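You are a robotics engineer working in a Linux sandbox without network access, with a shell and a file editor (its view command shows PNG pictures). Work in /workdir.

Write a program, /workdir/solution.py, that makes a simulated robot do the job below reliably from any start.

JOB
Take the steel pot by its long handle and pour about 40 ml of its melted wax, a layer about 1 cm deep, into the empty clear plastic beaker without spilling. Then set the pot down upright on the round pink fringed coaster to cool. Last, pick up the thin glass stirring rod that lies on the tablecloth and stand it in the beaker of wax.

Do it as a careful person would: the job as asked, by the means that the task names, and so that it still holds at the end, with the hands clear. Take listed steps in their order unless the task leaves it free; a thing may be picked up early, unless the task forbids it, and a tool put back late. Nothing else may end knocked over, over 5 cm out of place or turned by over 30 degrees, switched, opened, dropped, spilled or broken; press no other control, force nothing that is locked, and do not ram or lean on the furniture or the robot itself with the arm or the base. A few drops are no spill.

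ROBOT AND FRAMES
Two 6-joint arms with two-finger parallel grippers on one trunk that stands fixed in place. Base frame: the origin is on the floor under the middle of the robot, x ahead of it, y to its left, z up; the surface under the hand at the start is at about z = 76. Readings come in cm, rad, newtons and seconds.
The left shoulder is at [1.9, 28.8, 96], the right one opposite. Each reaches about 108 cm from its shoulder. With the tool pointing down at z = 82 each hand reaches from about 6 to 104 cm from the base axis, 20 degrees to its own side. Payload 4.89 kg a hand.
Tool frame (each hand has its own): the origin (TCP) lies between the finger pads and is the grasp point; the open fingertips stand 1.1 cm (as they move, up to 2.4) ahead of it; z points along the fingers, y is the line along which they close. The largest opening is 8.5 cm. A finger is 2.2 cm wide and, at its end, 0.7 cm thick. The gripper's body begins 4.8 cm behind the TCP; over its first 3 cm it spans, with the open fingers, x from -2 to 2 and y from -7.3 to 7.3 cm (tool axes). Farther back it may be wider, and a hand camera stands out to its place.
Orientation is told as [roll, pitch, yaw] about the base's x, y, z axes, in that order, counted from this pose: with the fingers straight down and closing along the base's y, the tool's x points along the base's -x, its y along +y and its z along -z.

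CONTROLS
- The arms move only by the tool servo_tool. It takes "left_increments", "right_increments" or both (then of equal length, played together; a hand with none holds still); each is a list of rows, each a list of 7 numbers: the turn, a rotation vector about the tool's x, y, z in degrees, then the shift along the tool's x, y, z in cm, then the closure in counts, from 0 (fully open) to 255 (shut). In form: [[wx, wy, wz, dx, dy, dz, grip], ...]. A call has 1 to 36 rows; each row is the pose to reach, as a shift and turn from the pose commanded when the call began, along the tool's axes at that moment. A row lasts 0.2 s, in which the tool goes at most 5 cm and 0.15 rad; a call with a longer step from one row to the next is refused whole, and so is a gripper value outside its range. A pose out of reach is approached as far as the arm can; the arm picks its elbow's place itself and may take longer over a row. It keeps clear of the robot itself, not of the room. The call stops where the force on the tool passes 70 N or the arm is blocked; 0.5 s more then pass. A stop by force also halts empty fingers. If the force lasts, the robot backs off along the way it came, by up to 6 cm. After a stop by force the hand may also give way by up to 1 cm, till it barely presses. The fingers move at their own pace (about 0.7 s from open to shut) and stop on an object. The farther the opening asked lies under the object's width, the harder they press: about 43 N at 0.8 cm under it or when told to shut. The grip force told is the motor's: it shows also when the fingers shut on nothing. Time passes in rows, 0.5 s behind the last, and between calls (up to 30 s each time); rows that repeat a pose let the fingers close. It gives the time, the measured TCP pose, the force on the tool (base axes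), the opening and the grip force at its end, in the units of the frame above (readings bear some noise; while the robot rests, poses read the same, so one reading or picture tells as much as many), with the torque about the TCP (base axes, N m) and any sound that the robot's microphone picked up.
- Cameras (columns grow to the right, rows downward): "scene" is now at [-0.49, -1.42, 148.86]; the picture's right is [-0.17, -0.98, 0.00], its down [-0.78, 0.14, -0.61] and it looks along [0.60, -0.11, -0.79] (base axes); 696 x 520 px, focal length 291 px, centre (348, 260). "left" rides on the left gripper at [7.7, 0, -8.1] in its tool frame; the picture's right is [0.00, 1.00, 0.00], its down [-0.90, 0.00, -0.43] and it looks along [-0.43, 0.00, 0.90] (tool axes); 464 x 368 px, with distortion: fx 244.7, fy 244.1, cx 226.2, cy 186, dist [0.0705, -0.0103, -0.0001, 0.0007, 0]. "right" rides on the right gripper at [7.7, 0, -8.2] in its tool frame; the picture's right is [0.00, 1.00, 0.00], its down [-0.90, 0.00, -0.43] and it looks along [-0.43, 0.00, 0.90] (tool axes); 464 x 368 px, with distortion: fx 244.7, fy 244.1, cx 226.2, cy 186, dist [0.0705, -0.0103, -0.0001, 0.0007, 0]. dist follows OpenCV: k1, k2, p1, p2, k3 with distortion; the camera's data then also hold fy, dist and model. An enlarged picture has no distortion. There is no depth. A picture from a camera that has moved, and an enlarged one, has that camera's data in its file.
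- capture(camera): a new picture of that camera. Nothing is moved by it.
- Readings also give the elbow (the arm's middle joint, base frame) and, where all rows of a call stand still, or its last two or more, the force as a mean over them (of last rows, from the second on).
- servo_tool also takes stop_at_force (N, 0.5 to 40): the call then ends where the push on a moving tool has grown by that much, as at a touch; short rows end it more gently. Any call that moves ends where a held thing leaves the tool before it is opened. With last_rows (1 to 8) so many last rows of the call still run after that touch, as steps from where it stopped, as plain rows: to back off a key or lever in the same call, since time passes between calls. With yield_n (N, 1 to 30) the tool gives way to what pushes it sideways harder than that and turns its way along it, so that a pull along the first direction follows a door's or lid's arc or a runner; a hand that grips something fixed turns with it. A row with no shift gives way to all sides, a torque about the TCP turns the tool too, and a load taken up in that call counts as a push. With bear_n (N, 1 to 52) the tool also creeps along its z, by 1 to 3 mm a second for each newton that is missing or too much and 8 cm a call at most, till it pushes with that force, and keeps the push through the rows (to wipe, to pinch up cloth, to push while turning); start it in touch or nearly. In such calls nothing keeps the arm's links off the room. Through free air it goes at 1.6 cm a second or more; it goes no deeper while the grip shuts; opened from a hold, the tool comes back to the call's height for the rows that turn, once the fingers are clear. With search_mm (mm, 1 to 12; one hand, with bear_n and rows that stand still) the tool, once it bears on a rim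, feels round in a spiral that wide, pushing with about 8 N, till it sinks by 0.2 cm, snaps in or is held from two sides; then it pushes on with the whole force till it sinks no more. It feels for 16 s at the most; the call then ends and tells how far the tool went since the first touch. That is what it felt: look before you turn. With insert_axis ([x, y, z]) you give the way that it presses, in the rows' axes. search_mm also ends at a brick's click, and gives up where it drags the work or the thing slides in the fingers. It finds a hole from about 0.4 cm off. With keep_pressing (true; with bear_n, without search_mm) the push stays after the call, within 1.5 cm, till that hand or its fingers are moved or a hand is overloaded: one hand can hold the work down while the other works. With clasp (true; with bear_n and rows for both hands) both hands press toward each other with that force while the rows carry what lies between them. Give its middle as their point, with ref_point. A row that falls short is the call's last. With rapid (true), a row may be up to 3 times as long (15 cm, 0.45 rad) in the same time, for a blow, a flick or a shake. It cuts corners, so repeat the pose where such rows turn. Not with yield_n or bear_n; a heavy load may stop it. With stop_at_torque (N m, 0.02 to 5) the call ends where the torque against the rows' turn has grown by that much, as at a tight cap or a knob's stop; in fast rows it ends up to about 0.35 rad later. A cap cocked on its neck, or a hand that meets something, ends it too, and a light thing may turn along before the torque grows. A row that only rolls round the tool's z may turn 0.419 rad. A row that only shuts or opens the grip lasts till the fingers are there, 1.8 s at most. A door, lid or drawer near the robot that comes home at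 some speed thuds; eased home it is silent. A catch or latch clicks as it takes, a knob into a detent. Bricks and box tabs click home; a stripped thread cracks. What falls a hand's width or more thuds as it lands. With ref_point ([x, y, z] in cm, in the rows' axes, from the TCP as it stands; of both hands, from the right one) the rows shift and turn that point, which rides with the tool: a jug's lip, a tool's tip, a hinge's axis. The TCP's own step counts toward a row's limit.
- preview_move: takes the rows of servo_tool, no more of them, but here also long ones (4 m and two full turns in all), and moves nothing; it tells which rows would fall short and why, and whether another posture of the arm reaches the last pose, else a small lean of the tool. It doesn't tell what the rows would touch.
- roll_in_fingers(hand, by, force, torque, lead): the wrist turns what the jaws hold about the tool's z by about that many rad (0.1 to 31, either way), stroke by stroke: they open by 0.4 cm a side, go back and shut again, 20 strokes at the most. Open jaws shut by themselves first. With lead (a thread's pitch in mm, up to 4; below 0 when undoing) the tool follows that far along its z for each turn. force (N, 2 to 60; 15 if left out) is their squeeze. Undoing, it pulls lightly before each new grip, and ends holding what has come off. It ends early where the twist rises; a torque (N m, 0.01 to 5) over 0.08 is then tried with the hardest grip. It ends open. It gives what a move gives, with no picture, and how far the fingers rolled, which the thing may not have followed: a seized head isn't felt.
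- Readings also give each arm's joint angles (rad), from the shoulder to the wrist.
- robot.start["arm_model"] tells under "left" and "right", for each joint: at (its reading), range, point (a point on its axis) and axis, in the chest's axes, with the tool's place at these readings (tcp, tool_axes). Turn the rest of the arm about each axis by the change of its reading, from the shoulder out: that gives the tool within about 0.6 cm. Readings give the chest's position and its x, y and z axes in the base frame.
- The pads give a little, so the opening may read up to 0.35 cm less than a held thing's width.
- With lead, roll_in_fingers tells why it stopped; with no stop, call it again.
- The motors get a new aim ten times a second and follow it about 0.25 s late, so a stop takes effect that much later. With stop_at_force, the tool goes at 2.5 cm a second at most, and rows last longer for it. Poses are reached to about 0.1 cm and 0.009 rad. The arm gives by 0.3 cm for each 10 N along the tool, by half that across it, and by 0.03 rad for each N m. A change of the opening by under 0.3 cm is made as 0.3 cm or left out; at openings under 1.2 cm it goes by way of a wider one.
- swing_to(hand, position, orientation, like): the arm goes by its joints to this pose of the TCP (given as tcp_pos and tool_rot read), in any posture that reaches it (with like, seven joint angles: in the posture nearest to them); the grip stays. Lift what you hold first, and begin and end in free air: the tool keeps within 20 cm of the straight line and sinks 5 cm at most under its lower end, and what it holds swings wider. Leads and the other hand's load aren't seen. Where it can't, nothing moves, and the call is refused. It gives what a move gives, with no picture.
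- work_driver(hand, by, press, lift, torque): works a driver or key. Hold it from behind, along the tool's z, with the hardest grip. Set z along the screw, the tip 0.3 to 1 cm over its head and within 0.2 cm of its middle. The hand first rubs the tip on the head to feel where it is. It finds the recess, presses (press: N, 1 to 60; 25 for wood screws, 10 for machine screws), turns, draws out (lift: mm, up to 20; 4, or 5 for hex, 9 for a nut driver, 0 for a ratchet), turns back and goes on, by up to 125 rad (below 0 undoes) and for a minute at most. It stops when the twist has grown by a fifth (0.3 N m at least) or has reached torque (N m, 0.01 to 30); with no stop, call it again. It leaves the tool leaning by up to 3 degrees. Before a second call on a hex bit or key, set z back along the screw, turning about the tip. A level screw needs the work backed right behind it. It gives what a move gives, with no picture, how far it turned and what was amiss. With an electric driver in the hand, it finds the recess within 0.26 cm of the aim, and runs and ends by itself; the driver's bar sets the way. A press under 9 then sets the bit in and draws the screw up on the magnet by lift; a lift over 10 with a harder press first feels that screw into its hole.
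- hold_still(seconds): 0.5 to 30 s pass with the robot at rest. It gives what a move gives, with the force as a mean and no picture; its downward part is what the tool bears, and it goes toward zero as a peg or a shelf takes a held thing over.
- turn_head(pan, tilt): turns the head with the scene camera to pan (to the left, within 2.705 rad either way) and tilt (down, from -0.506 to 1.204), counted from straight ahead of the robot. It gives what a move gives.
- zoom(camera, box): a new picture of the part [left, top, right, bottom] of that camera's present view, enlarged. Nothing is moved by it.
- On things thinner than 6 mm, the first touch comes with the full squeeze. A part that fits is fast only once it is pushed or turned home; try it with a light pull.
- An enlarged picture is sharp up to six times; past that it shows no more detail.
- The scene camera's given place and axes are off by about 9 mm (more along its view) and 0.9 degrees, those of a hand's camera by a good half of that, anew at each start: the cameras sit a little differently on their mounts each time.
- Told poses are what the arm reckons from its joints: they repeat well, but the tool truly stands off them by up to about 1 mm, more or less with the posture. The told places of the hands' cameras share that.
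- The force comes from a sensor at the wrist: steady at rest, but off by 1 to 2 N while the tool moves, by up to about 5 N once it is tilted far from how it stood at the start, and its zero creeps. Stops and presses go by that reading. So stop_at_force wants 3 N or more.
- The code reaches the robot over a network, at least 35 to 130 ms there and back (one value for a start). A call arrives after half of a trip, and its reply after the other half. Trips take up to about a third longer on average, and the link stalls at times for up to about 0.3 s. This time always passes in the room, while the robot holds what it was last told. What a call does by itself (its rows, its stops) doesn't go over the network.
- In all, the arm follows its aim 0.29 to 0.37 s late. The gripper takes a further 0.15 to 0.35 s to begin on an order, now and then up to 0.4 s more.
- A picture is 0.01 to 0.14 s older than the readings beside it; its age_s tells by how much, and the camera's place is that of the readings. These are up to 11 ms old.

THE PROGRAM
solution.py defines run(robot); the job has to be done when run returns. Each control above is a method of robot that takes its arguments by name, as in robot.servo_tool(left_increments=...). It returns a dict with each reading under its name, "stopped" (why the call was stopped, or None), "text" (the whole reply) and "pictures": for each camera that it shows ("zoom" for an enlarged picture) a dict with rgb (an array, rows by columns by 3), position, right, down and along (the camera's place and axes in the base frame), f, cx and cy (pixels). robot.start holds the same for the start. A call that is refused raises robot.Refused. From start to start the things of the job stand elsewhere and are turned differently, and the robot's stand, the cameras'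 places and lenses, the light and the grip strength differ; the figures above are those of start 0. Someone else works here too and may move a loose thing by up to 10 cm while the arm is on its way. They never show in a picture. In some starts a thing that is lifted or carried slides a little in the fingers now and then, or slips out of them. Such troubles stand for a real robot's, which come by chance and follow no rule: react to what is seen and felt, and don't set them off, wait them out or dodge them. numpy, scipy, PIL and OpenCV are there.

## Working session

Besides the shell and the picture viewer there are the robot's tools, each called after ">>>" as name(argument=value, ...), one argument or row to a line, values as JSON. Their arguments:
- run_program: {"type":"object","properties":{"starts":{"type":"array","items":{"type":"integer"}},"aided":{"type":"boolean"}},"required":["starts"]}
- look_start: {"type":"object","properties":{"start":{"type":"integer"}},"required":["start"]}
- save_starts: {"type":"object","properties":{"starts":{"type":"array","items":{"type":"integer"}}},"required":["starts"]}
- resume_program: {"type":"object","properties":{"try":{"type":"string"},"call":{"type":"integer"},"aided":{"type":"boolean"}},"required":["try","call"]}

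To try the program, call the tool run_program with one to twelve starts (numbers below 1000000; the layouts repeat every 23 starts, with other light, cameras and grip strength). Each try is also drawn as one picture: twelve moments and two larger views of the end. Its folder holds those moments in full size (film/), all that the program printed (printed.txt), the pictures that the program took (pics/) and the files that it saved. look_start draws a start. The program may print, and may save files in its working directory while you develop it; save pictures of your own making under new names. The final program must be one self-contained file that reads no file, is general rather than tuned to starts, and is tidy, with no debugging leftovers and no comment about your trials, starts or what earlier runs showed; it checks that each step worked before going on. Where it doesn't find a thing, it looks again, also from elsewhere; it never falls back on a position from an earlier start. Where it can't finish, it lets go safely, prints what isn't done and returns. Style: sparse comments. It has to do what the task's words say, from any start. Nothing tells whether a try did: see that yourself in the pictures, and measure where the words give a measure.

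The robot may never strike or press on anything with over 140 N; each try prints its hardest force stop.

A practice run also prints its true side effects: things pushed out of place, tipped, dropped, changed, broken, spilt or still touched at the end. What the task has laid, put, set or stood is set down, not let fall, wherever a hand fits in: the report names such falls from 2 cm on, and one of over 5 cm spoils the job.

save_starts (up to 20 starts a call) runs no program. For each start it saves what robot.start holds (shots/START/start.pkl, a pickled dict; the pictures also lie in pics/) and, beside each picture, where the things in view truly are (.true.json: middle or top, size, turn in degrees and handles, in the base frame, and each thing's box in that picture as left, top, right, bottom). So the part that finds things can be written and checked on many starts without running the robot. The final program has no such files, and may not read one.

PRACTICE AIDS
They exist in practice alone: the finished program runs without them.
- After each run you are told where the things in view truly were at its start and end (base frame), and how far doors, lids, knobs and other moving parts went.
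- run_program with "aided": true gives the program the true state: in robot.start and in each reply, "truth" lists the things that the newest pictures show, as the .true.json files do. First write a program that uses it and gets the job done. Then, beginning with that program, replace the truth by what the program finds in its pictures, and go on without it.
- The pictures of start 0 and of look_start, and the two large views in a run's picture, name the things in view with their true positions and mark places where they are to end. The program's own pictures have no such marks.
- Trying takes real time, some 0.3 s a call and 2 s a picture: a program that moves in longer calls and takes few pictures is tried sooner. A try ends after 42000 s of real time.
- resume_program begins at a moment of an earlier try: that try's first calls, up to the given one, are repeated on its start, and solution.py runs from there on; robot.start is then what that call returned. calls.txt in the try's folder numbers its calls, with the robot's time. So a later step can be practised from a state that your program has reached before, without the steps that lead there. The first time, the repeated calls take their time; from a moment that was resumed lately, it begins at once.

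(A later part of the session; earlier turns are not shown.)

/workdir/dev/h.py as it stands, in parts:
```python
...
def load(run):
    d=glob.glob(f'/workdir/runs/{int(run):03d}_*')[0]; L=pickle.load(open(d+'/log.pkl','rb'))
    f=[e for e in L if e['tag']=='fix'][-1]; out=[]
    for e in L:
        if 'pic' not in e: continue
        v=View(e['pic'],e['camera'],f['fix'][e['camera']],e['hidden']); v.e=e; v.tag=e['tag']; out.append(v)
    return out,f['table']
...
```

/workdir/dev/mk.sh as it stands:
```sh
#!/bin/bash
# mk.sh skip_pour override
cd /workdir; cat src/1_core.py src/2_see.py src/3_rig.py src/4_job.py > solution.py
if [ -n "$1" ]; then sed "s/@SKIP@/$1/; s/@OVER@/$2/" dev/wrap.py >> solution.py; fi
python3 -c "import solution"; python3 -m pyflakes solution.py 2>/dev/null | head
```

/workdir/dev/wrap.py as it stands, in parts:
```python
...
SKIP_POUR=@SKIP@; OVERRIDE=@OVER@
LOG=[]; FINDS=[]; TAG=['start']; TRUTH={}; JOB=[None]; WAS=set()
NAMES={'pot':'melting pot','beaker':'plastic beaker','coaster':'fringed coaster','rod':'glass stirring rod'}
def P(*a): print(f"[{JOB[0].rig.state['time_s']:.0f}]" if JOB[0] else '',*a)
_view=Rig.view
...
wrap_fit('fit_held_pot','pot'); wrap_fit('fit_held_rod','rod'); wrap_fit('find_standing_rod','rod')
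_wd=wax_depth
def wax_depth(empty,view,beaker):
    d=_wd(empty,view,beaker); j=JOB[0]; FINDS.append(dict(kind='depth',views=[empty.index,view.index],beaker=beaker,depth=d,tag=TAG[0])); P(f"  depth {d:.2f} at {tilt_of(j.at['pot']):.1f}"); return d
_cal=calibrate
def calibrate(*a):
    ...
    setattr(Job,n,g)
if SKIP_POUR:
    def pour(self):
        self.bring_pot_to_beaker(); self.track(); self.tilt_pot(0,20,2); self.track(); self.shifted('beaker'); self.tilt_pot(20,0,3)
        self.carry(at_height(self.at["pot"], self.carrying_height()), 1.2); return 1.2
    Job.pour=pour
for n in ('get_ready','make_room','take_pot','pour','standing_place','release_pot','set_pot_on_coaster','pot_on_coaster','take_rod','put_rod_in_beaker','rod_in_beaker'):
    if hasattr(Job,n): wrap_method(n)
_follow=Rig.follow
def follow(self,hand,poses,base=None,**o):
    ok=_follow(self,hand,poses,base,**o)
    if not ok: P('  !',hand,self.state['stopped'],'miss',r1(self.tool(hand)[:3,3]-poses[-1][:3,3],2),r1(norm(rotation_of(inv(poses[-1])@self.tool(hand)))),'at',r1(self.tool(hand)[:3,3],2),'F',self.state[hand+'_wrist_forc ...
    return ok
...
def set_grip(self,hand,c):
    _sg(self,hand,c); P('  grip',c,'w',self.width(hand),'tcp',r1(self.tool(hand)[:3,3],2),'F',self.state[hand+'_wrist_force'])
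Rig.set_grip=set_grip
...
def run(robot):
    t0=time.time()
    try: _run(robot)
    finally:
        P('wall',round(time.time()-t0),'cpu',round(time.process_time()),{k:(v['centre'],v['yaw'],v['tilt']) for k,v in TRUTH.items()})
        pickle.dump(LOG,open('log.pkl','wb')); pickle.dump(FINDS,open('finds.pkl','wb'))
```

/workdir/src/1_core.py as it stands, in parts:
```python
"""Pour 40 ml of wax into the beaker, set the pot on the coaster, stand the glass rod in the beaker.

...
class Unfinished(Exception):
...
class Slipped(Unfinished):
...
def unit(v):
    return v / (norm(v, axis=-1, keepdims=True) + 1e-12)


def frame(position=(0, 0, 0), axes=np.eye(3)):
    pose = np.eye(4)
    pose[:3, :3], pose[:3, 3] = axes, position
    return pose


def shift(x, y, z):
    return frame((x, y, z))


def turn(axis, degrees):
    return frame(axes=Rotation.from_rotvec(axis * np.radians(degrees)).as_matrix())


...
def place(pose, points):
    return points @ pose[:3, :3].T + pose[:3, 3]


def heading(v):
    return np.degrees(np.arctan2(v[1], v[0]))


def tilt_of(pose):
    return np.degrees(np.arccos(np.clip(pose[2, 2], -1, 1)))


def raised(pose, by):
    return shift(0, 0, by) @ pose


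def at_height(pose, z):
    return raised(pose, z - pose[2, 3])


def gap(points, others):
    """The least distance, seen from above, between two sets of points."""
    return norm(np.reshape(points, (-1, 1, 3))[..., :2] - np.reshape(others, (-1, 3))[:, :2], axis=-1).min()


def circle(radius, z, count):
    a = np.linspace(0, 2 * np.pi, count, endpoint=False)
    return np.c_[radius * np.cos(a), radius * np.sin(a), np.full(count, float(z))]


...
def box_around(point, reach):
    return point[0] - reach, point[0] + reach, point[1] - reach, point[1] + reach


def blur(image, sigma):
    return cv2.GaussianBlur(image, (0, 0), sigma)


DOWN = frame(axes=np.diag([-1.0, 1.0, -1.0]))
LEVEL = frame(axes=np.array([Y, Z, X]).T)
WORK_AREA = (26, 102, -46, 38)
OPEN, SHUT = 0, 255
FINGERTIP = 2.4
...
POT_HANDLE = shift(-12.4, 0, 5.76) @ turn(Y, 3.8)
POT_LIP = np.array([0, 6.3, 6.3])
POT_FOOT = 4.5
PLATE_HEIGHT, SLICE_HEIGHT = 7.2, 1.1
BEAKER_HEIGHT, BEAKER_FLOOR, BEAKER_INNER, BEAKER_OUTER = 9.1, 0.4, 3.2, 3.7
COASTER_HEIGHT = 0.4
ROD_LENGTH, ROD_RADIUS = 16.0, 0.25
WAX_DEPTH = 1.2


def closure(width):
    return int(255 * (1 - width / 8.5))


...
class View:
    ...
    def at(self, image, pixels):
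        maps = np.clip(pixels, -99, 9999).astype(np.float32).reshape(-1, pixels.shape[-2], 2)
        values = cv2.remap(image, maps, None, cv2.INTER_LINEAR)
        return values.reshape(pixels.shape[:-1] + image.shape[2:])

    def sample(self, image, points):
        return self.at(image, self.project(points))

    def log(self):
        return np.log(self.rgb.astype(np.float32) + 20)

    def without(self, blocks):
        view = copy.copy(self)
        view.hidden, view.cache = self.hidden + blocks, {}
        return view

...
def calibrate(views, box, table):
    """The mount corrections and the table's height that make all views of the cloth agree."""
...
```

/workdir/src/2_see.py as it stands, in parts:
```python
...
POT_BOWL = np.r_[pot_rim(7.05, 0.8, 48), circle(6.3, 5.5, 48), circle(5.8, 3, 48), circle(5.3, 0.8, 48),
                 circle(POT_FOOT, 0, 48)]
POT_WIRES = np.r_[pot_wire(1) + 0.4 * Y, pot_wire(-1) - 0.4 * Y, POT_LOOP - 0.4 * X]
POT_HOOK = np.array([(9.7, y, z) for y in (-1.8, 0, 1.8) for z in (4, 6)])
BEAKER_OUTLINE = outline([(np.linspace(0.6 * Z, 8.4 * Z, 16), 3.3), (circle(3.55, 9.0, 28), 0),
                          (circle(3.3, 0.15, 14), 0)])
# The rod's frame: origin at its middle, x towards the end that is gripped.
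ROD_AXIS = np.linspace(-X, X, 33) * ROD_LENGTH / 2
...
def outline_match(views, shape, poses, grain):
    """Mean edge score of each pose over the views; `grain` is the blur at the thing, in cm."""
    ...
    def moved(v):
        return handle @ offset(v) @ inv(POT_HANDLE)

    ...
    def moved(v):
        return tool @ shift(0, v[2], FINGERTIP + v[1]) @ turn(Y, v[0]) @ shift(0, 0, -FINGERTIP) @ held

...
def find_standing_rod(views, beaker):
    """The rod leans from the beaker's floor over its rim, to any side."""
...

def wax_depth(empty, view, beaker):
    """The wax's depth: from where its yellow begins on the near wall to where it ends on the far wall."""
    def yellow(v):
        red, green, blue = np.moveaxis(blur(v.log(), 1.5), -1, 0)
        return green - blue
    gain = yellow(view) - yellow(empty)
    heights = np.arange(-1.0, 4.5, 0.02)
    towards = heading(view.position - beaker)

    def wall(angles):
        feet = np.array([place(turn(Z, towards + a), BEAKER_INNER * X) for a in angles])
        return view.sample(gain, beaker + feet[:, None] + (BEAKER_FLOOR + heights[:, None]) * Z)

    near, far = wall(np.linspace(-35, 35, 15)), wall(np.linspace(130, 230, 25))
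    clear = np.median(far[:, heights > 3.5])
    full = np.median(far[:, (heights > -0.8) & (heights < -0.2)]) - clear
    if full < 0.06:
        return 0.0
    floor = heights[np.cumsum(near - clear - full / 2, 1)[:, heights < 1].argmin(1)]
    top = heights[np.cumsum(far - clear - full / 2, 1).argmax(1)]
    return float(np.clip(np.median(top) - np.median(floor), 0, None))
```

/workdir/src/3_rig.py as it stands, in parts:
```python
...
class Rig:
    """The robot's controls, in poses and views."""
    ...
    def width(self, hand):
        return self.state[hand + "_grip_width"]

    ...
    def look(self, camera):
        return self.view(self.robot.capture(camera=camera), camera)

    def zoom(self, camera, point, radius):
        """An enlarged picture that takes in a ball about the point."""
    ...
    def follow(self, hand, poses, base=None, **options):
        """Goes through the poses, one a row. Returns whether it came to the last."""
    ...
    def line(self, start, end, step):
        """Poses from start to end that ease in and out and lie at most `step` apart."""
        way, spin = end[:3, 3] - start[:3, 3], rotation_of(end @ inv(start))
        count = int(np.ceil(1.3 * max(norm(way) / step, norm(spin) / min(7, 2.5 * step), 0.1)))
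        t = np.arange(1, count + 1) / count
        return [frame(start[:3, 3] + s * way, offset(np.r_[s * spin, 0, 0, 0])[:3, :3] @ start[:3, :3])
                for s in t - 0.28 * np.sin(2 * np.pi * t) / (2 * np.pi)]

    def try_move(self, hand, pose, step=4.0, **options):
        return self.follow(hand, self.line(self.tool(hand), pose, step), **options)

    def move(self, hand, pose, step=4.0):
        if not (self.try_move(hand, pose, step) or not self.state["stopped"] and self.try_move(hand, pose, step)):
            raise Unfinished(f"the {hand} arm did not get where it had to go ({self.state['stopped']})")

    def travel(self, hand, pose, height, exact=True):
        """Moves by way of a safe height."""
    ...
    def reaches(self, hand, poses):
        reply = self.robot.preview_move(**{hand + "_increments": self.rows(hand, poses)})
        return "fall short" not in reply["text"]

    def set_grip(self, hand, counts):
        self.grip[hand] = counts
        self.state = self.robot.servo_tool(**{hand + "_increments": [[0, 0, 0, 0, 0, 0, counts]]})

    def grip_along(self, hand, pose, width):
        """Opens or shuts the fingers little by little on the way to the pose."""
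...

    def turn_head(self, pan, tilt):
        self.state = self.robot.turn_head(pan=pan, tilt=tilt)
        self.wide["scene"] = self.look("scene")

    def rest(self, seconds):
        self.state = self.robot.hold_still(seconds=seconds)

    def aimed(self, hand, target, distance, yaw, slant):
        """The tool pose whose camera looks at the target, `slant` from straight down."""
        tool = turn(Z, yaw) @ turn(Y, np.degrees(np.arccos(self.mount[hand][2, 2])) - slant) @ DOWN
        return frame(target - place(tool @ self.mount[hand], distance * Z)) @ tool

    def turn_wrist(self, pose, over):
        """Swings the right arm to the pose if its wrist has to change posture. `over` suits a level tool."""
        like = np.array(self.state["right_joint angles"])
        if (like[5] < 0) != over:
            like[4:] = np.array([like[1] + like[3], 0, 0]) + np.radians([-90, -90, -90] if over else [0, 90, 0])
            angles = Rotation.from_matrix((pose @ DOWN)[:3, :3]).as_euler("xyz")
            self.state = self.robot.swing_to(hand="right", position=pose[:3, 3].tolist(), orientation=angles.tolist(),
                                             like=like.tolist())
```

```bash
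cd /workdir; cp -r src src_old1; python3 - <<'E'
import re
p='src/2_see.py'; s=open(p).read()
i=s.index('def wax_depth')
s=s[:i]+'''def yellow_on_walls(view, beaker):
    """How yellow the beaker's near and far walls look, in columns over WALL_HEIGHTS."""
    _, green, blue = np.moveaxis(blur(view.log(), 1.2), -1, 0)
    angles = heading(view.position - beaker) + np.r_[np.linspace(-35, 35, 15), np.linspace(130, 230, 25)]
    feet = np.array([beaker + place(turn(Z, angle), BEAKER_INNER * X) for angle in angles])
    return view.sample(green - blue, feet[:, None] + (BEAKER_FLOOR + WALL_HEIGHTS[:, None]) * Z)


def wax_depth(gain):
    """The wax's depth: from where the gain in yellow begins on the near wall to where it ends on the far wall."""
    near, far, heights = gain[:15], gain[15:], WALL_HEIGHTS
    clear = np.median(far[:, heights > 3.5])
    full = np.median(far[:, (heights > -0.8) & (heights < -0.2)]) - clear
    if full < 0.06:
        return 0.0
    floor = heights[np.cumsum(near - clear - full / 2, 1)[:, heights < 1].argmin(1)]
    top = heights[np.cumsum(far - clear - full / 2, 1).argmax(1)]
    return float(np.clip(np.median(top) - np.median(floor), 0, None))


'''
s=s.replace('''# The rod's frame: origin''','''WALL_HEIGHTS = np.arange(-1.0, 4.5, 0.02)
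# The rod's frame: origin''')
open(p,'w').write(s)
p='src/1_core.py'; s=open(p).read()
s=s.replace('WAX_DEPTH = 1.2\n','WAX_DEPTH = 40 / (np.pi * BEAKER_INNER ** 2)\n').replace('9.1, 0.4, 3.2, 3.7','9.1, 0.4, 3.25, 3.7')
open(p,'w').write(s)
E
cat > src/4_job.py <<'E'
# ---------------------------------------------------------------- the job

PARKED = {"left": shift(48, 42, 115) @ DOWN, "right": shift(48, -52, 112) @ DOWN}
FINDERS = {"pot": (find_pot, 0.48), "beaker": (find_beaker, 0.42), "coaster": (find_coaster, 0.045),
           "rod": (find_lying_rod, 0.5)}
HAND_AXIS = np.linspace(2 * Z, -30 * Z, 17)
FINGER_CORNERS = np.array([(x, 0, FINGERTIP) for x in (-1.1, 1.1)])
HANDLE_OPENING = 4.5
FIRST_TILT = 24


def handle_grasp(angle):
    """One finger above the handle and one below; gripped by its edges, the flat handle would roll over."""
    towards_tail = 0.08 * max(0, 45 - angle)
    return POT_HANDLE @ shift(-towards_tail, 0, 0) @ turn(Z, angle) @ LEVEL @ shift(0, 0, 0.1)


def handle_poses(pot, held, lean):
    """The tool holding a standing pot, and around its handle with open fingers.

    Near the table a level hand doesn't fit, so the hand leans and the pot rocks onto the far edge of its foot.
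    """
    upright = pot @ inv(held)
    edge = frame(pot[:3, 3]) @ turn(Z, heading(upright[:3, 2])) @ shift(POT_FOOT, 0, 0)
    holding = edge @ turn(Y, lean) @ inv(edge) @ upright
    return holding, frame(upright[:3, 3] + min(lean / 10, 1.0) * Z, holding[:3, :3])


def drawn_back(tool, by):
    return frame(-by * unit(tool[:3, 2] * [1, 1, 0])) @ tool


def off_handle(tool, pot, sideways):
    """The tool drawn back, or moved square to the handle, till the fingertips are clear of it."""
    overlap = max(place(inv(pot) @ tool, FINGER_CORNERS)[:, 1].max() + 2.2, 0)
    way = pot[:3, 1] if sideways else unit(tool[:3, 2] * [1, 1, 0])
    return frame(-way * min(overlap / max(way @ pot[:3, 1], 0.1), 10)) @ tool


def rod_grasp(rod, pot, beaker):
    """The end and the lean that leave the hand room. Returns the room, the rod's pose and the grasp on it."""
    obstacles = np.r_[place(pot, np.r_[POT_BOWL[:96], POT_WIRES, POT_HOOK]),
                      place(beaker, circle(BEAKER_OUTER, BEAKER_HEIGHT, 16))]
    flank = np.linspace([0, 2.1, 2.4], [0, 6.5, -5.5], 7)
    hand = np.concatenate([flank * [1, side, 1] + x * X for side in (1, -1) for x in (-2, 0, 2)]
                          + [circle(2.4, -6.5, 6) + 8 * X])
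    options = []
    for end in (rod, rod @ turn(Z, 180)):
        for reach, lean in ((6.0, 0), (7.0, 0), (7.0, 12), (7.0, 24)):
            grasp = shift(reach, 0, -ROD_RADIUS) @ turn(Y, lean) @ DOWN @ shift(1.1, 0, -FINGERTIP)
            way = np.concatenate([place(raised(end @ grasp, up), hand) for up in (0, 1.5, 3)])
            room = norm(way[:, None] - obstacles, axis=-1).min()
            twist = abs(heading(place(turn(Z, -20), end[:3, 0])))
            if twist < 166:
                options.append((min(room, 2.5) - twist / 300 - lean / 40 - reach / 10, room, end, grasp))
    return max(options, key=lambda option: option[0])[1:]


class Job:
    def __init__(self, robot):
        self.rig, self.table = Rig(robot), 76.0
        self.at = {}
        self.carried = self.held = self.home = None
        self.empty, self.depth, self.last_tilt = None, 0.0, 0

    def point(self, name):
        return self.at[name][:3, 3]

    # ------------------------------------------------------------ looking

    def survey(self):
        return [self.rig.zoom("scene", np.array([x, y, self.table]), radius)
                for x, y, radius in ((47, -25, 20), (47, 10, 20), (80, -18, 24), (80, 18, 24))]

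    def get_ready(self):
        """Lines up the three cameras on the tablecloth's pattern, then finds the things."""
        rig = self.rig
        views = [rig.wide["left"], rig.wide["right"]]
        for hand in ("right", "left"):
            rig.move(hand, PARKED[hand])
        rig.turn_head(-0.05, 0.85)
        scene = self.survey()
        aims = {"right": ((40, 15, 30), (25, -25, 0), (30, 70, 45)), "left": ((40, -30, 35), (26, -70, 15))}
        for spot in ([58, -14, self.table], [62, -22, self.table]):
            for hand in aims:
                for aim in aims[hand]:
                    rig.move(hand, rig.aimed(hand, np.array(spot), *aim))
                    views.append(rig.look(hand))
                rig.move(hand, PARKED[hand])
            result = calibrate(views + scene, (30, 88, -46, 16), self.table)
            if result:
                break
        else:
            raise Unfinished("the cameras could not be lined up")
        rig.fix, self.table = result
        for name in FINDERS:
            self.search(name, scene)

    def find(self, name, views, box):
        """Looks for the thing in the box, and notes its pose if it is there."""
        if name != "pot" and "pot" in self.at:
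            views = [view.without([place(self.at["pot"], part) for part in (POT_BOWL, POT_WIRES)]) for view in views]
        finder, least = FINDERS[name]
        pose, score = finder(views, box, self.table)
        if score > least:
            self.at[name] = pose
        return score > least

    def search(self, name, scene):
        """Looks over the whole table; with the left hand's camera too, if the head's doesn't show the thing."""
        if self.find(name, scene, WORK_AREA):
            return
        for spot in ((78, 10), (55, 5), (70, -8), (50, -12)):
            self.watch(np.array([*spot, self.table]), distance=50)
            scene = self.survey()
            if self.find(name, scene + [self.rig.look("left")], WORK_AREA):
                return
        raise Unfinished(f"the {name} was not found")

    def watch(self, point, distance=42, slant=40, swing=0):
        """Points the left hand's camera at the point, from the left."""
        rig = self.rig
        pose = rig.aimed("left", point, distance, heading(point - [40, 75, 0]) + swing, slant)
        rig.travel("left", pose, self.table + 26, exact=False)

    def watch_beaker(self):
        self.watch(self.point("beaker") + 8 * Z, distance=28, slant=70, swing=10)

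    def near(self, name, camera):
        middle = self.point(name) + (3 * Z if name in ("pot", "beaker") else 0)
        views = [self.rig.zoom(one, middle, 17) for one in ("scene", camera)]
        return self.find(name, views, box_around(middle, 11.5))

    def shifted(self, name, camera="left", may_be_hidden=False):
        """Finds the thing anew and tells how far it has moved since it was last seen."""
        marks = {"pot": POT_WIRES, "rod": ROD_AXIS[[0, -1]]}.get(name, np.zeros((1, 3)))
        before = place(self.at[name], marks)
        if not self.near(name, camera) and not may_be_hidden:
            self.make_room()
            if not self.near(name, camera):
                self.search(name, self.survey())
            return np.inf
        now = place(self.at[name], marks)
        return min(norm((order - before)[:, :2], axis=1).max() for order in (now, now[::-1]))

    # ------------------------------------------------------------ carrying

    def check_grip(self):
        if self.rig.width("right") < 0.2:
            name, self.carried = self.carried, None
            raise Slipped(f"the {name} slipped out of the fingers")

    def carry(self, poses, step=None, **options):
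        """Moves the carried thing to a pose, or through a list of them."""
        rig = self.rig
        tools = np.array(poses) @ inv(self.held)
        arrived = rig.try_move("right", tools, step, **options) if step else rig.follow("right", tools, **options)
        self.at[self.carried] = rig.tool("right") @ self.held
        self.check_grip()
        if not arrived and not options and norm(rig.tool("right")[:3, 3] - tools.reshape(-1, 4, 4)[-1, :3, 3]) > 1:
            raise Unfinished(f"the right arm did not get where it had to go ({rig.state['stopped']})")
        return arrived

    def track(self, slack=0.0):
        """Measures how the carried thing sits in the fingers. Returns whether it was seen there."""
        rig, name = self.rig, self.carried
        tool = rig.tool("right")
        guess = self.at[name] = tool @ self.held
        middle, radius = (place(guess, np.array([-4, 0, 4])), 14) if name == "pot" else (guess[:3, 3], 10)
        views = [rig.zoom(camera, middle, radius) for camera in ("scene", "left")]
        pose, score = (fit_held_pot if name == "pot" else fit_held_rod)(views, tool, self.held)
        if score > 0.36 and norm(place(pose, POT_LIP) - place(guess, POT_LIP)) > slack:
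            self.at[name], self.held = pose, inv(tool) @ pose
        return score > 0.36

    def carrying_height(self):
        return self.table + SLICE_HEIGHT + BEAKER_HEIGHT + 3

    def make_room(self):
        """Takes the right hand up and out of the cameras' way."""
        rig = self.rig
        if self.carried is None and rig.wrist_over():
            self.leave_handle()
        tool = rig.tool("right")
        tool = at_height(tool, max(tool[2, 3], self.table + 24))
        rig.move("right", tool, 2)
        rig.try_move("right", shift(0, -6, 0) @ tool, 2)
        if self.carried:
            self.at[self.carried] = rig.tool("right") @ self.held

    def stand_back(self):
        """Brings the empty right hand to its own side, pointing down."""
        rig, height = self.rig, self.table + 32
        if rig.wrist_over():
            self.leave_handle()
            rig.try_move("right", at_height(rig.tool("right"), height - 6), 3)
            rig.try_move("right", frame([56, -18, height], rig.tool("right")[:3, :3]))
            rig.turn_wrist(frame([52, -34, height]) @ DOWN, over=False)
        rig.travel("right", PARKED["right"], height - 6)

    # ------------------------------------------------------------ the pot

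    def lean_at(self, pot):
        return 10 if pot[2, 3] < self.table + 3 else 0

    def leave_handle(self):
        """Opens the fingers and takes them off the handle, if they are around it."""
        rig, pot = self.rig, self.at["pot"]
        rig.grip["right"] = closure(HANDLE_OPENING)
        if norm((rig.tool("right") - pot @ POT_HANDLE)[:3, 3]) < 7:
            for sideways in (False, True):
                if rig.try_move("right", off_handle(rig.tool("right"), pot, sideways), 1.2):
                    return
            raise Unfinished("the hand could not leave the pot's handle")

    def reach_for_handle(self):
        """Brings the open fingers around the handle. Returns the grasp, or None if the pot is no longer there."""
        rig = self.rig
        self.watch(place(self.at["pot"], np.array([-7, 0, 6])))
        self.shifted("pot")
        angle = max((58, 46, 35, 25), key=lambda angle: min(
            10.5, gap(place(self.at["pot"] @ handle_grasp(angle), HAND_AXIS), self.point("beaker"))))
        held, lean = inv(handle_grasp(angle)), self.lean_at(self.at["pot"])
        before = drawn_back(handle_poses(self.at["pot"], held, lean)[1], 8)
        rig.grip["right"] = closure(HANDLE_OPENING)
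        rig.turn_wrist(at_height(drawn_back(before, 8), self.table + 27), over=True)
        rig.travel("right", before, self.table + 20, exact=False)
        if self.shifted("pot") < 1.0:
            around = handle_poses(self.at["pot"], held, lean)[1]
            rig.try_move("right", drawn_back(around, 5.5), 1.5, stop_at_force=8)
            if rig.try_move("right", around, 1.0, stop_at_force=6) and self.shifted("pot") < 0.6:
                return held
        return None

    def take_pot(self):
        rig = self.rig
        for _ in range(5):
            held = self.reach_for_handle()
            if held is not None:
                home = self.at["pot"]
                holding, around = handle_poses(home, held, self.lean_at(home))
                rig.grip_along("right", holding, 1.7)
                if rig.pinch("right", 0.25, 0.65):
                    self.carried, self.held, self.home = "pot", held, home
                    self.carry(raised(holding @ held, 2), 0.6)
                    if self.track():
                        self.carry(at_height(home, self.carrying_height()), 1.2)
                        return
                    self.carry(holding @ held, 0.6, stop_at_force=6)
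                    self.carried, self.at["pot"] = None, home
                rig.grip_along("right", around, HANDLE_OPENING)
            self.make_room()
        raise Unfinished("the pot's handle could not be gripped")

    def handle_is_secure(self):
        """Whether the handle has room left to slide between the pads."""
        along, across, _ = place(inv(self.held @ POT_HANDLE), 0.5 * Z)
        return -0.35 < across < 1.8 and -4 < along < 2.5

    def release_pot(self, pot, lean):
        rig = self.rig
        holding, around = handle_poses(pot, self.held, lean)
        self.carry(raised(holding @ self.held, 0.8), 0.8)
        self.carry(raised(holding @ self.held, -0.1), 0.25, stop_at_force=5)
        rig.grip_along("right", around, HANDLE_OPENING)
        self.carried, self.at["pot"] = None, pot
        self.make_room()

    def put_pot_back(self):
        upright = frame(self.point("pot")) @ turn(Z, heading(self.at["pot"][:3, 0]))
        self.carry(at_height(upright, max(upright[2, 3], self.carrying_height())), 1.2)
        self.watch(place(self.home, np.array([-7, 0, 6])))
        self.carry(at_height(self.home, self.carrying_height()), 1.5)
        self.track()
        self.release_pot(self.home, self.lean_at(self.home))

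    # ------------------------------------------------------------ pouring

    def pouring(self, tilt):
        """The pot's pose at this tilt, its lip over the beaker and as low as it clears the rim."""
        beaker, facing = self.point("beaker"), turn(Z, -10)
        pose = facing @ turn(X, -tilt)
        pose = frame(beaker + place(facing, -0.6 * Y) - place(pose, POT_LIP)) @ pose
        bowl = place(pose, POT_BOWL)
        aside = np.maximum(norm((bowl - beaker)[:, :2], axis=1) - BEAKER_OUTER, 0)
        lowest = np.where(aside < 1.4, beaker[2] + BEAKER_HEIGHT + np.sqrt(np.maximum(1.4 ** 2 - aside ** 2, 0)),
                          self.table + 6)
        return raised(pose, (lowest - bowl[:, 2]).max())

    def tilt_pot(self, start, end, step):
        tilts = np.linspace(start, end, max(3, int(np.ceil(abs(end - start) / step))) + 1)[1:]
        self.carry(self.rig.line(self.at["pot"], self.pouring(start), 0.6) + [self.pouring(tilt) for tilt in tilts])

    def bring_pot_to_beaker(self):
        """Returns whether the pot is ready to be tilted."""
        self.watch(place(self.at["pot"], np.array([-7, 0, 6])), distance=46)
        self.carry(at_height(self.pouring(0), self.carrying_height()), 1.5)
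        self.watch(self.point("beaker") + 6 * Z)
        if not (self.track() and self.handle_is_secure()):
            self.put_pot_back()
            return False
        if self.shifted("beaker") > 2:
            return False
        self.watch_beaker()
        return self.shifted("beaker") < 2

    def read_depth(self):
        """Returns whether the beaker is still in its place."""
        view = self.rig.zoom("left", self.point("beaker") + 4 * Z, 6)
        if outline_match([view], BEAKER_OUTLINE, self.at["beaker"], 0.08)[0] < 0.25:
            return False
        walls = yellow_on_walls(view, self.point("beaker"))
        if self.empty is None:
            self.empty = walls
        self.depth = wax_depth(walls - self.empty)
        return True

    def pour(self):
        """Tilts a little at a time and reads the level after each step."""
        self.carry(self.pouring(0), 0.8)
        tilt, goal = 0, FIRST_TILT
        while goal < 90:
            self.tilt_pot(tilt, goal, 2)
            tilt = goal
            steady = self.track(slack=0.4) and self.handle_is_secure()
            if not (self.read_depth() and steady) or self.depth > WAX_DEPTH - 0.1:
                break
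            step = 2.0 if self.depth == 0 else np.clip(3.5 * (WAX_DEPTH - self.depth), 0.5, 1.5)
            goal = max(tilt + step, min(tilt + 8, self.last_tilt - 3))
        self.last_tilt = max(self.last_tilt, tilt)
        self.tilt_pot(tilt, tilt - 12, 3)
        self.rig.rest(2)
        self.read_depth()
        self.tilt_pot(tilt - 12, 0, 3)
        self.carry(at_height(self.at["pot"], self.carrying_height()), 1.2)

    def pour_wax(self):
        if not self.carried:
            self.take_pot()
        if self.bring_pot_to_beaker():
            self.pour()
        if self.depth > WAX_DEPTH + 0.45:
            print(f"The wax is {self.depth:.1f} cm deep, more than was asked.")
        return self.depth > WAX_DEPTH - 0.25

    # ------------------------------------------------------------ the coaster

    def on_coaster(self, yaw):
        """The pot's place: it rocks back a little when let go, and it leaves room for a rod close by."""
        way, distance = self.away_from_rod(self.point("coaster"))
        return frame(self.point("coaster") + 0.7 * way * (distance < 13)) @ turn(Z, yaw) @ shift(0.5, 0, 0)

    def can_stand(self, yaw, lean):
        pot = self.on_coaster(yaw)
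        holding, around = handle_poses(pot, self.held, lean)
        clear = off_handle(around, pot, sideways=True)
        return self.rig.reaches("right", [at_height(holding, self.table + 19), holding, around, clear,
                                          at_height(clear, self.table + 24)])

    def standing_place(self):
        """A heading of the pot and a lean of the hand that the arm reaches, clear of the other things."""
        def merit(yaw):
            pot = self.on_coaster(yaw)
            parts = np.r_[place(pot, np.r_[POT_WIRES, POT_HOOK]), place(pot @ inv(self.held), HAND_AXIS)]
            room = min(gap(parts, self.point("beaker")) - BEAKER_OUTER, gap(parts, self.plate) - 7, 5)
            for_rod = min(rod_grasp(self.at["rod"], pot, self.at["beaker"])[0], 2.5)
            return 3 * room + 3 * for_rod - abs(yaw + 10) / 15

        merits = {yaw: merit(yaw) for yaw in range(-70, 101, 10)}
        options = [(yaw, lean) for yaw in merits for lean in (10, 16, 22)]
        for yaw, lean in sorted(options, key=lambda option: option[1] / 3 - merits[option[0]]):
            if self.can_stand(yaw, lean):
                return yaw, lean
        raise Unfinished("the coaster is out of reach")

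    def watch_coaster(self):
        self.watch(self.point("coaster") + 4 * Z, distance=46, slant=54)

    def pot_on_coaster(self):
        """The pot hides a coaster that it stands on, so one that is seen has been moved away."""
        self.watch_coaster()
        self.shifted("pot")
        self.near("coaster", "left")
        return gap(self.point("pot"), self.point("coaster")) < 2.0 and self.point("pot")[2] < self.table + 1.2

    def set_pot_on_coaster(self):
        if not self.carried:
            self.take_pot()
        self.carry(at_height(self.at["pot"], self.carrying_height()), 1.5)
        self.watch_coaster()
        self.shifted("coaster")
        yaw, lean = self.standing_place()
        for height, low in ((self.carrying_height() - self.table, False), (4, True)):
            holding = handle_poses(self.on_coaster(yaw), self.held, lean)[0]
            self.carry(raised(holding @ self.held, height), 1.5)
            self.track()
            if self.shifted("coaster", may_be_hidden=low) > 1.5 or not self.can_stand(yaw, lean):
                return False
        self.release_pot(self.on_coaster(yaw), lean)
        self.stand_back()
        return self.pot_on_coaster()

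    # ------------------------------------------------------------ the rod

    def away_from_rod(self, point):
        """The level direction from the rod to the point, and their distance."""
        ways = (point - place(self.at["rod"], ROD_AXIS)) * [1, 1, 0]
        way = ways[norm(ways, axis=1).argmin()]
        return unit(way), norm(way)

    def reach_for_rod(self):
        """Brings the open fingertips down to the cloth around the rod. Returns its pose, or None if it has moved."""
        rig = self.rig
        rig.grip["right"] = OPEN
        rig.travel("right", frame(self.point("rod") + [4, 0, 22]) @ turn(Z, 20) @ DOWN, self.table + 22)
        self.shifted("rod", "right")
        _, rod, grasp = rod_grasp(self.at["rod"], self.at["pot"], self.at["beaker"])
        rig.grip["right"] = closure(2.2)
        for height in (14, 6):
            rig.move("right", raised(rod @ grasp, height), 3)
            if self.shifted("rod", "right") > 1.5:
                return None
            rod = max((self.at["rod"], self.at["rod"] @ turn(Z, 180)), key=lambda end: end[:3, 0] @ rod[:3, 0])
        rig.move("right", raised(rod @ grasp, 3), 1.5)
        if not rig.try_move("right", raised(rod @ grasp, 0.6), 1.0, stop_at_force=6):
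            return None
        rig.try_move("right", raised(rod @ grasp, -0.7), 0.1, stop_at_force=3)
        rig.move("right", raised(rig.tool("right"), 0.1), 0.5)
        return rod

    def take_rod(self):
        rig = self.rig
        for _ in range(6):
            rod = self.reach_for_rod()
            if rod is not None and rig.pinch("right", 0.2, 0.8):
                self.carried, self.held, self.home = "rod", inv(rig.tool("right")) @ rod, rod
                self.at["rod"] = rod
                way, distance = self.away_from_rod(self.point("pot"))
                self.carry(raised(rod, 2), 1)
                self.carry(frame(-way * np.clip(12 - distance, 0, 5)) @ raised(rod, 3), 1.5)
                self.carry(at_height(self.at["rod"], self.table + 12), 2.5)
                return
            rig.set_grip("right", closure(2.2))
            rig.move("right", raised(rig.tool("right"), 6), 2)
        raise Unfinished("the rod could not be gripped")

    def put_rod_back(self):
        self.carry(at_height(self.at["rod"], max(self.point("rod")[2], self.table + 22)), 2)
        self.carry(raised(self.home, 14), 3)
        self.carry(raised(self.home, 0.1), 1, stop_at_force=4)
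        self.rig.set_grip("right", closure(2.2))
        self.carried = None
        self.rig.move("right", raised(self.rig.tool("right"), 6), 2)

    def leaning(self, across, lean, height):
        """The rod's pose with its tip this far across the beaker and above its floor."""
        return self.at["beaker"] @ turn(Z, 40) @ shift(across, 0, BEAKER_FLOOR + ROD_RADIUS + height) \
            @ turn(Y, lean - 90) @ shift(ROD_LENGTH / 2, 0, 0)

    def bring_rod_to_beaker(self):
        """Returns whether the rod's tip hangs over the beaker's middle."""
        self.watch_beaker()
        self.shifted("beaker")
        above = BEAKER_HEIGHT + 2
        self.carry(frame(self.point("beaker") + [-14, -12, 14]) @ turn(Z, 40), 3)
        self.carry(frame([-8, -7, 0]) @ self.leaning(0, 22, above), 3)
        for _ in range(5):
            self.carry(self.leaning(0, 22, above), 2)
            before = self.held
            seen = self.track()
            if self.shifted("beaker") > 2:
                self.watch_beaker()
            elif seen and norm((before - self.held)[:3, 3]) < 0.5:
                self.carry(self.leaning(0, 22, above), 1)
                return True
        return False

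    def lower_rod(self):
        rig = self.rig
        self.carry(self.leaning(-0.9, 22, 5), 1, stop_at_force=5)
        self.track()
        self.carry(self.leaning(-1.9, 25, 1.5), 0.8, stop_at_force=4)
        self.carry(self.leaning(-2.1, 27, 0.25), 0.2, stop_at_force=3)
        rig.set_grip("right", closure(3))
        self.carried = None
        rig.move("right", rig.tool("right") @ shift(0, 0, -8), 1.5)

    def rod_in_beaker(self):
        self.watch_beaker()
        self.shifted("beaker")
        views = [self.rig.zoom(camera, self.point("beaker") + 7 * Z, 10) for camera in ("scene", "left")]
        return find_standing_rod(views, self.at["beaker"])[1] > 0.35

    def stand_rod(self):
        self.rig.travel("left", PARKED["left"], self.table + 26)
        try:
            self.take_rod()
            if self.bring_rod_to_beaker():
                self.lower_rod()
            else:
                self.put_rod_back()
        except Slipped as slip:
            print(f"Trouble: {slip}.")
        self.stand_back()
        if self.rod_in_beaker():
            return True
        self.search("rod", self.survey())
        return False

    # ------------------------------------------------------------ the whole

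    def achieve(self, step):
        """Repeats the step till it finds its work done."""
        for _ in range(7):
            try:
                if step():
                    return
            except Slipped as slip:
                print(f"Trouble: {slip}.")
                self.make_room()
        raise Unfinished("it failed time and again")

    def finish(self):
        """Sets down what is still carried and takes the hands away."""
        if self.carried:
            self.put_pot_back() if self.carried == "pot" else self.put_rod_back()
        self.rig.travel("left", PARKED["left"], self.table + 26, exact=False)
        self.stand_back()


def run(robot):
    job = Job(robot)
    steps = [("pour the wax", job.pour_wax), ("set the pot on the coaster", job.set_pot_on_coaster),
             ("stand the rod in the beaker", job.stand_rod),
             ("see that the pot is still on the coaster", lambda: job.pot_on_coaster() or job.set_pot_on_coaster())]
    try:
        job.get_ready()
        while steps:
            job.achieve(steps[0][1])
            steps.pop(0)
    except (Unfinished, robot.Refused) as trouble:
        print(f"Not done: {', '.join(name for name, _ in steps)}. Stopped because {trouble}.")
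    try:
        job.finish()
    except (Unfinished, robot.Refused) as trouble:
        print(f"The hands are not put away: {trouble}.")
E
python3 - <<'E'
p='/workdir/src/4_job.py'; s=open(p).read()
s=s.replace("""            self.search(name, scene)

    def find(""","""            self.search(name, scene)
        self.plate = self.point("pot")

    def find(""").replace("self.carried = self.held = self.home = None","self.carried = self.held = self.home = self.plate = None")
open(p,'w').write(s)
p='/workdir/src/3_rig.py'; s=open(p).read()
s=s.replace('''    def turn_head(self''','''    def pinch(self, hand, least, most):
        """Shuts the fingers in one go. Returns whether they hold something of this width firmly."""
        self.set_grip(hand, SHUT)
        if self.state[hand + "_grasp_force"] < 12:
            self.set_grip(hand, closure(1.7))
            self.set_grip(hand, SHUT)
        return least < self.width(hand) < most

    def turn_head(self''')
s=s.replace('''    def turn_wrist(self, pose, over):
        """Swings the right arm to the pose if its wrist has to change posture. `over` suits a level tool."""
        like = np.array(self.state["right_joint angles"])
        if (like[5] < 0) != over:
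''','''    def wrist_over(self):
        """Whether the right wrist is in the posture that suits a level tool."""
        return self.state["right_joint angles"][5] < 0

    def turn_wrist(self, pose, over):
        """Swings the right arm to the pose if its wrist has to change posture."""
        like = np.array(self.state["right_joint angles"])
        if self.wrist_over() != over:
''')
open(p,'w').write(s)
p='/workdir/dev/wrap.py'; s=open(p).read()
s=s.replace("""def P(*a): print(f"[{JOB[0].rig.state['time_s']:.0f}]" if JOB[0] else '',*a)""","""DEV=[None]
def P(*a):
    DEV[0]=DEV[0] or open('dev.txt','w'); t=f"[{JOB[0].rig.state['time_s']:.0f}]" if JOB[0] else ''
    print(t,*a,file=DEV[0],flush=True)
    if any(k in str(a) for k in ('MOVED','BAD')): print(t,*a)""")
i=s.index('_wd=wax_depth'); j=s.index('_cal=calibrate')
s=s[:i]+'''_rd=Job.read_depth
def read_depth(self):
    n=len(LOG); om=outline_match; got=[]
    def spy(*a):
        r=om(*a); got.append(r[0]); return r
    globals()['outline_match']=spy
    try: ok=_rd(self)
    finally: globals()['outline_match']=om
    FINDS.append(dict(kind='depth',views=[n],beaker=self.at['beaker'],depth=self.depth,tag=TAG[0])); P(f"  depth {self.depth:.2f} at {tilt_of(self.at['pot']):.1f} match {got[0]:.2f}",'' if ok else 'BAD'); return ok
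Job.read_depth=read_depth
'''+s[j:]
i=s.index('if SKIP_POUR:'); j=s.index("    if hasattr(Job,n)")
s=s[:i]+'''if SKIP_POUR:
    def pour(self):
        self.carry(self.pouring(0), 0.8); self.tilt_pot(0,24,2); self.track(); self.read_depth(); self.tilt_pot(24,0,3)
        self.carry(at_height(self.at["pot"], self.carrying_height()), 1.2); self.depth=1.2
    Job.pour=pour
for n in ('get_ready','make_room','stand_back','take_pot','put_pot_back','put_rod_back','bring_pot_to_beaker','pour','pour_wax','standing_place','release_pot','set_pot_on_coaster','pot_on_coaster','take_rod','bring_rod_to_beaker','lower_rod','rod_in_beaker','finish'):
'''+s[j:]
s=s.replace("P('  grip',c,'w',self.width(hand),","P('  grip',c,'w',self.width(hand),'gf',self.state[hand+'_grasp_force'],")
s=s.replace("""        P('wall',""","""        print('depth',round(JOB[0].depth,2),'tilt',round(JOB[0].last_tilt,1))
        P('wall',""")
s=s.replace("    if not ok: P('  !',hand,self.state['stopped'],","    if not ok: P('  !',hand,str(self.state['stopped'])[:75],")
open(p,'w').write(s)
E
dev/mk.sh 0 0; sed -i "s/v=View(e\['pic'\],/e['pic']['rgb']=cv2.imdecode(e['pic']['rgb'],1) if e['pic']['rgb'].ndim<3 else e['pic']['rgb']; v=View(e['pic'],/; s/d=glob.glob(f'\/workdir\/runs\/{int(run):03d}_\*')\[0\]/d=glob.glob(f'\/workdir\/runs\/{run}*')[0]/" dev/h.py; grep -n "def load" -A6 dev/h.py
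```

```text
5:def load(run):
6-    d=glob.glob(f'/workdir/runs/{run}*')[0]; L=pickle.load(open(d+'/log.pkl','rb'))
7-    f=[e for e in L if e['tag']=='fix'][-1]; out=[]
8-    for e in L:
9-        if 'pic' not in e: continue
10-        e['pic']['rgb']=cv2.imdecode(e['pic']['rgb'],1) if e['pic']['rgb'].ndim<3 else e['pic']['rgb']; v=View(e['pic'],e['camera'],f['fix'][e['camera']],e['hidden']); v.e=e; v.tag=e['tag']; out.append(v)
11-    return out,f['table']
```

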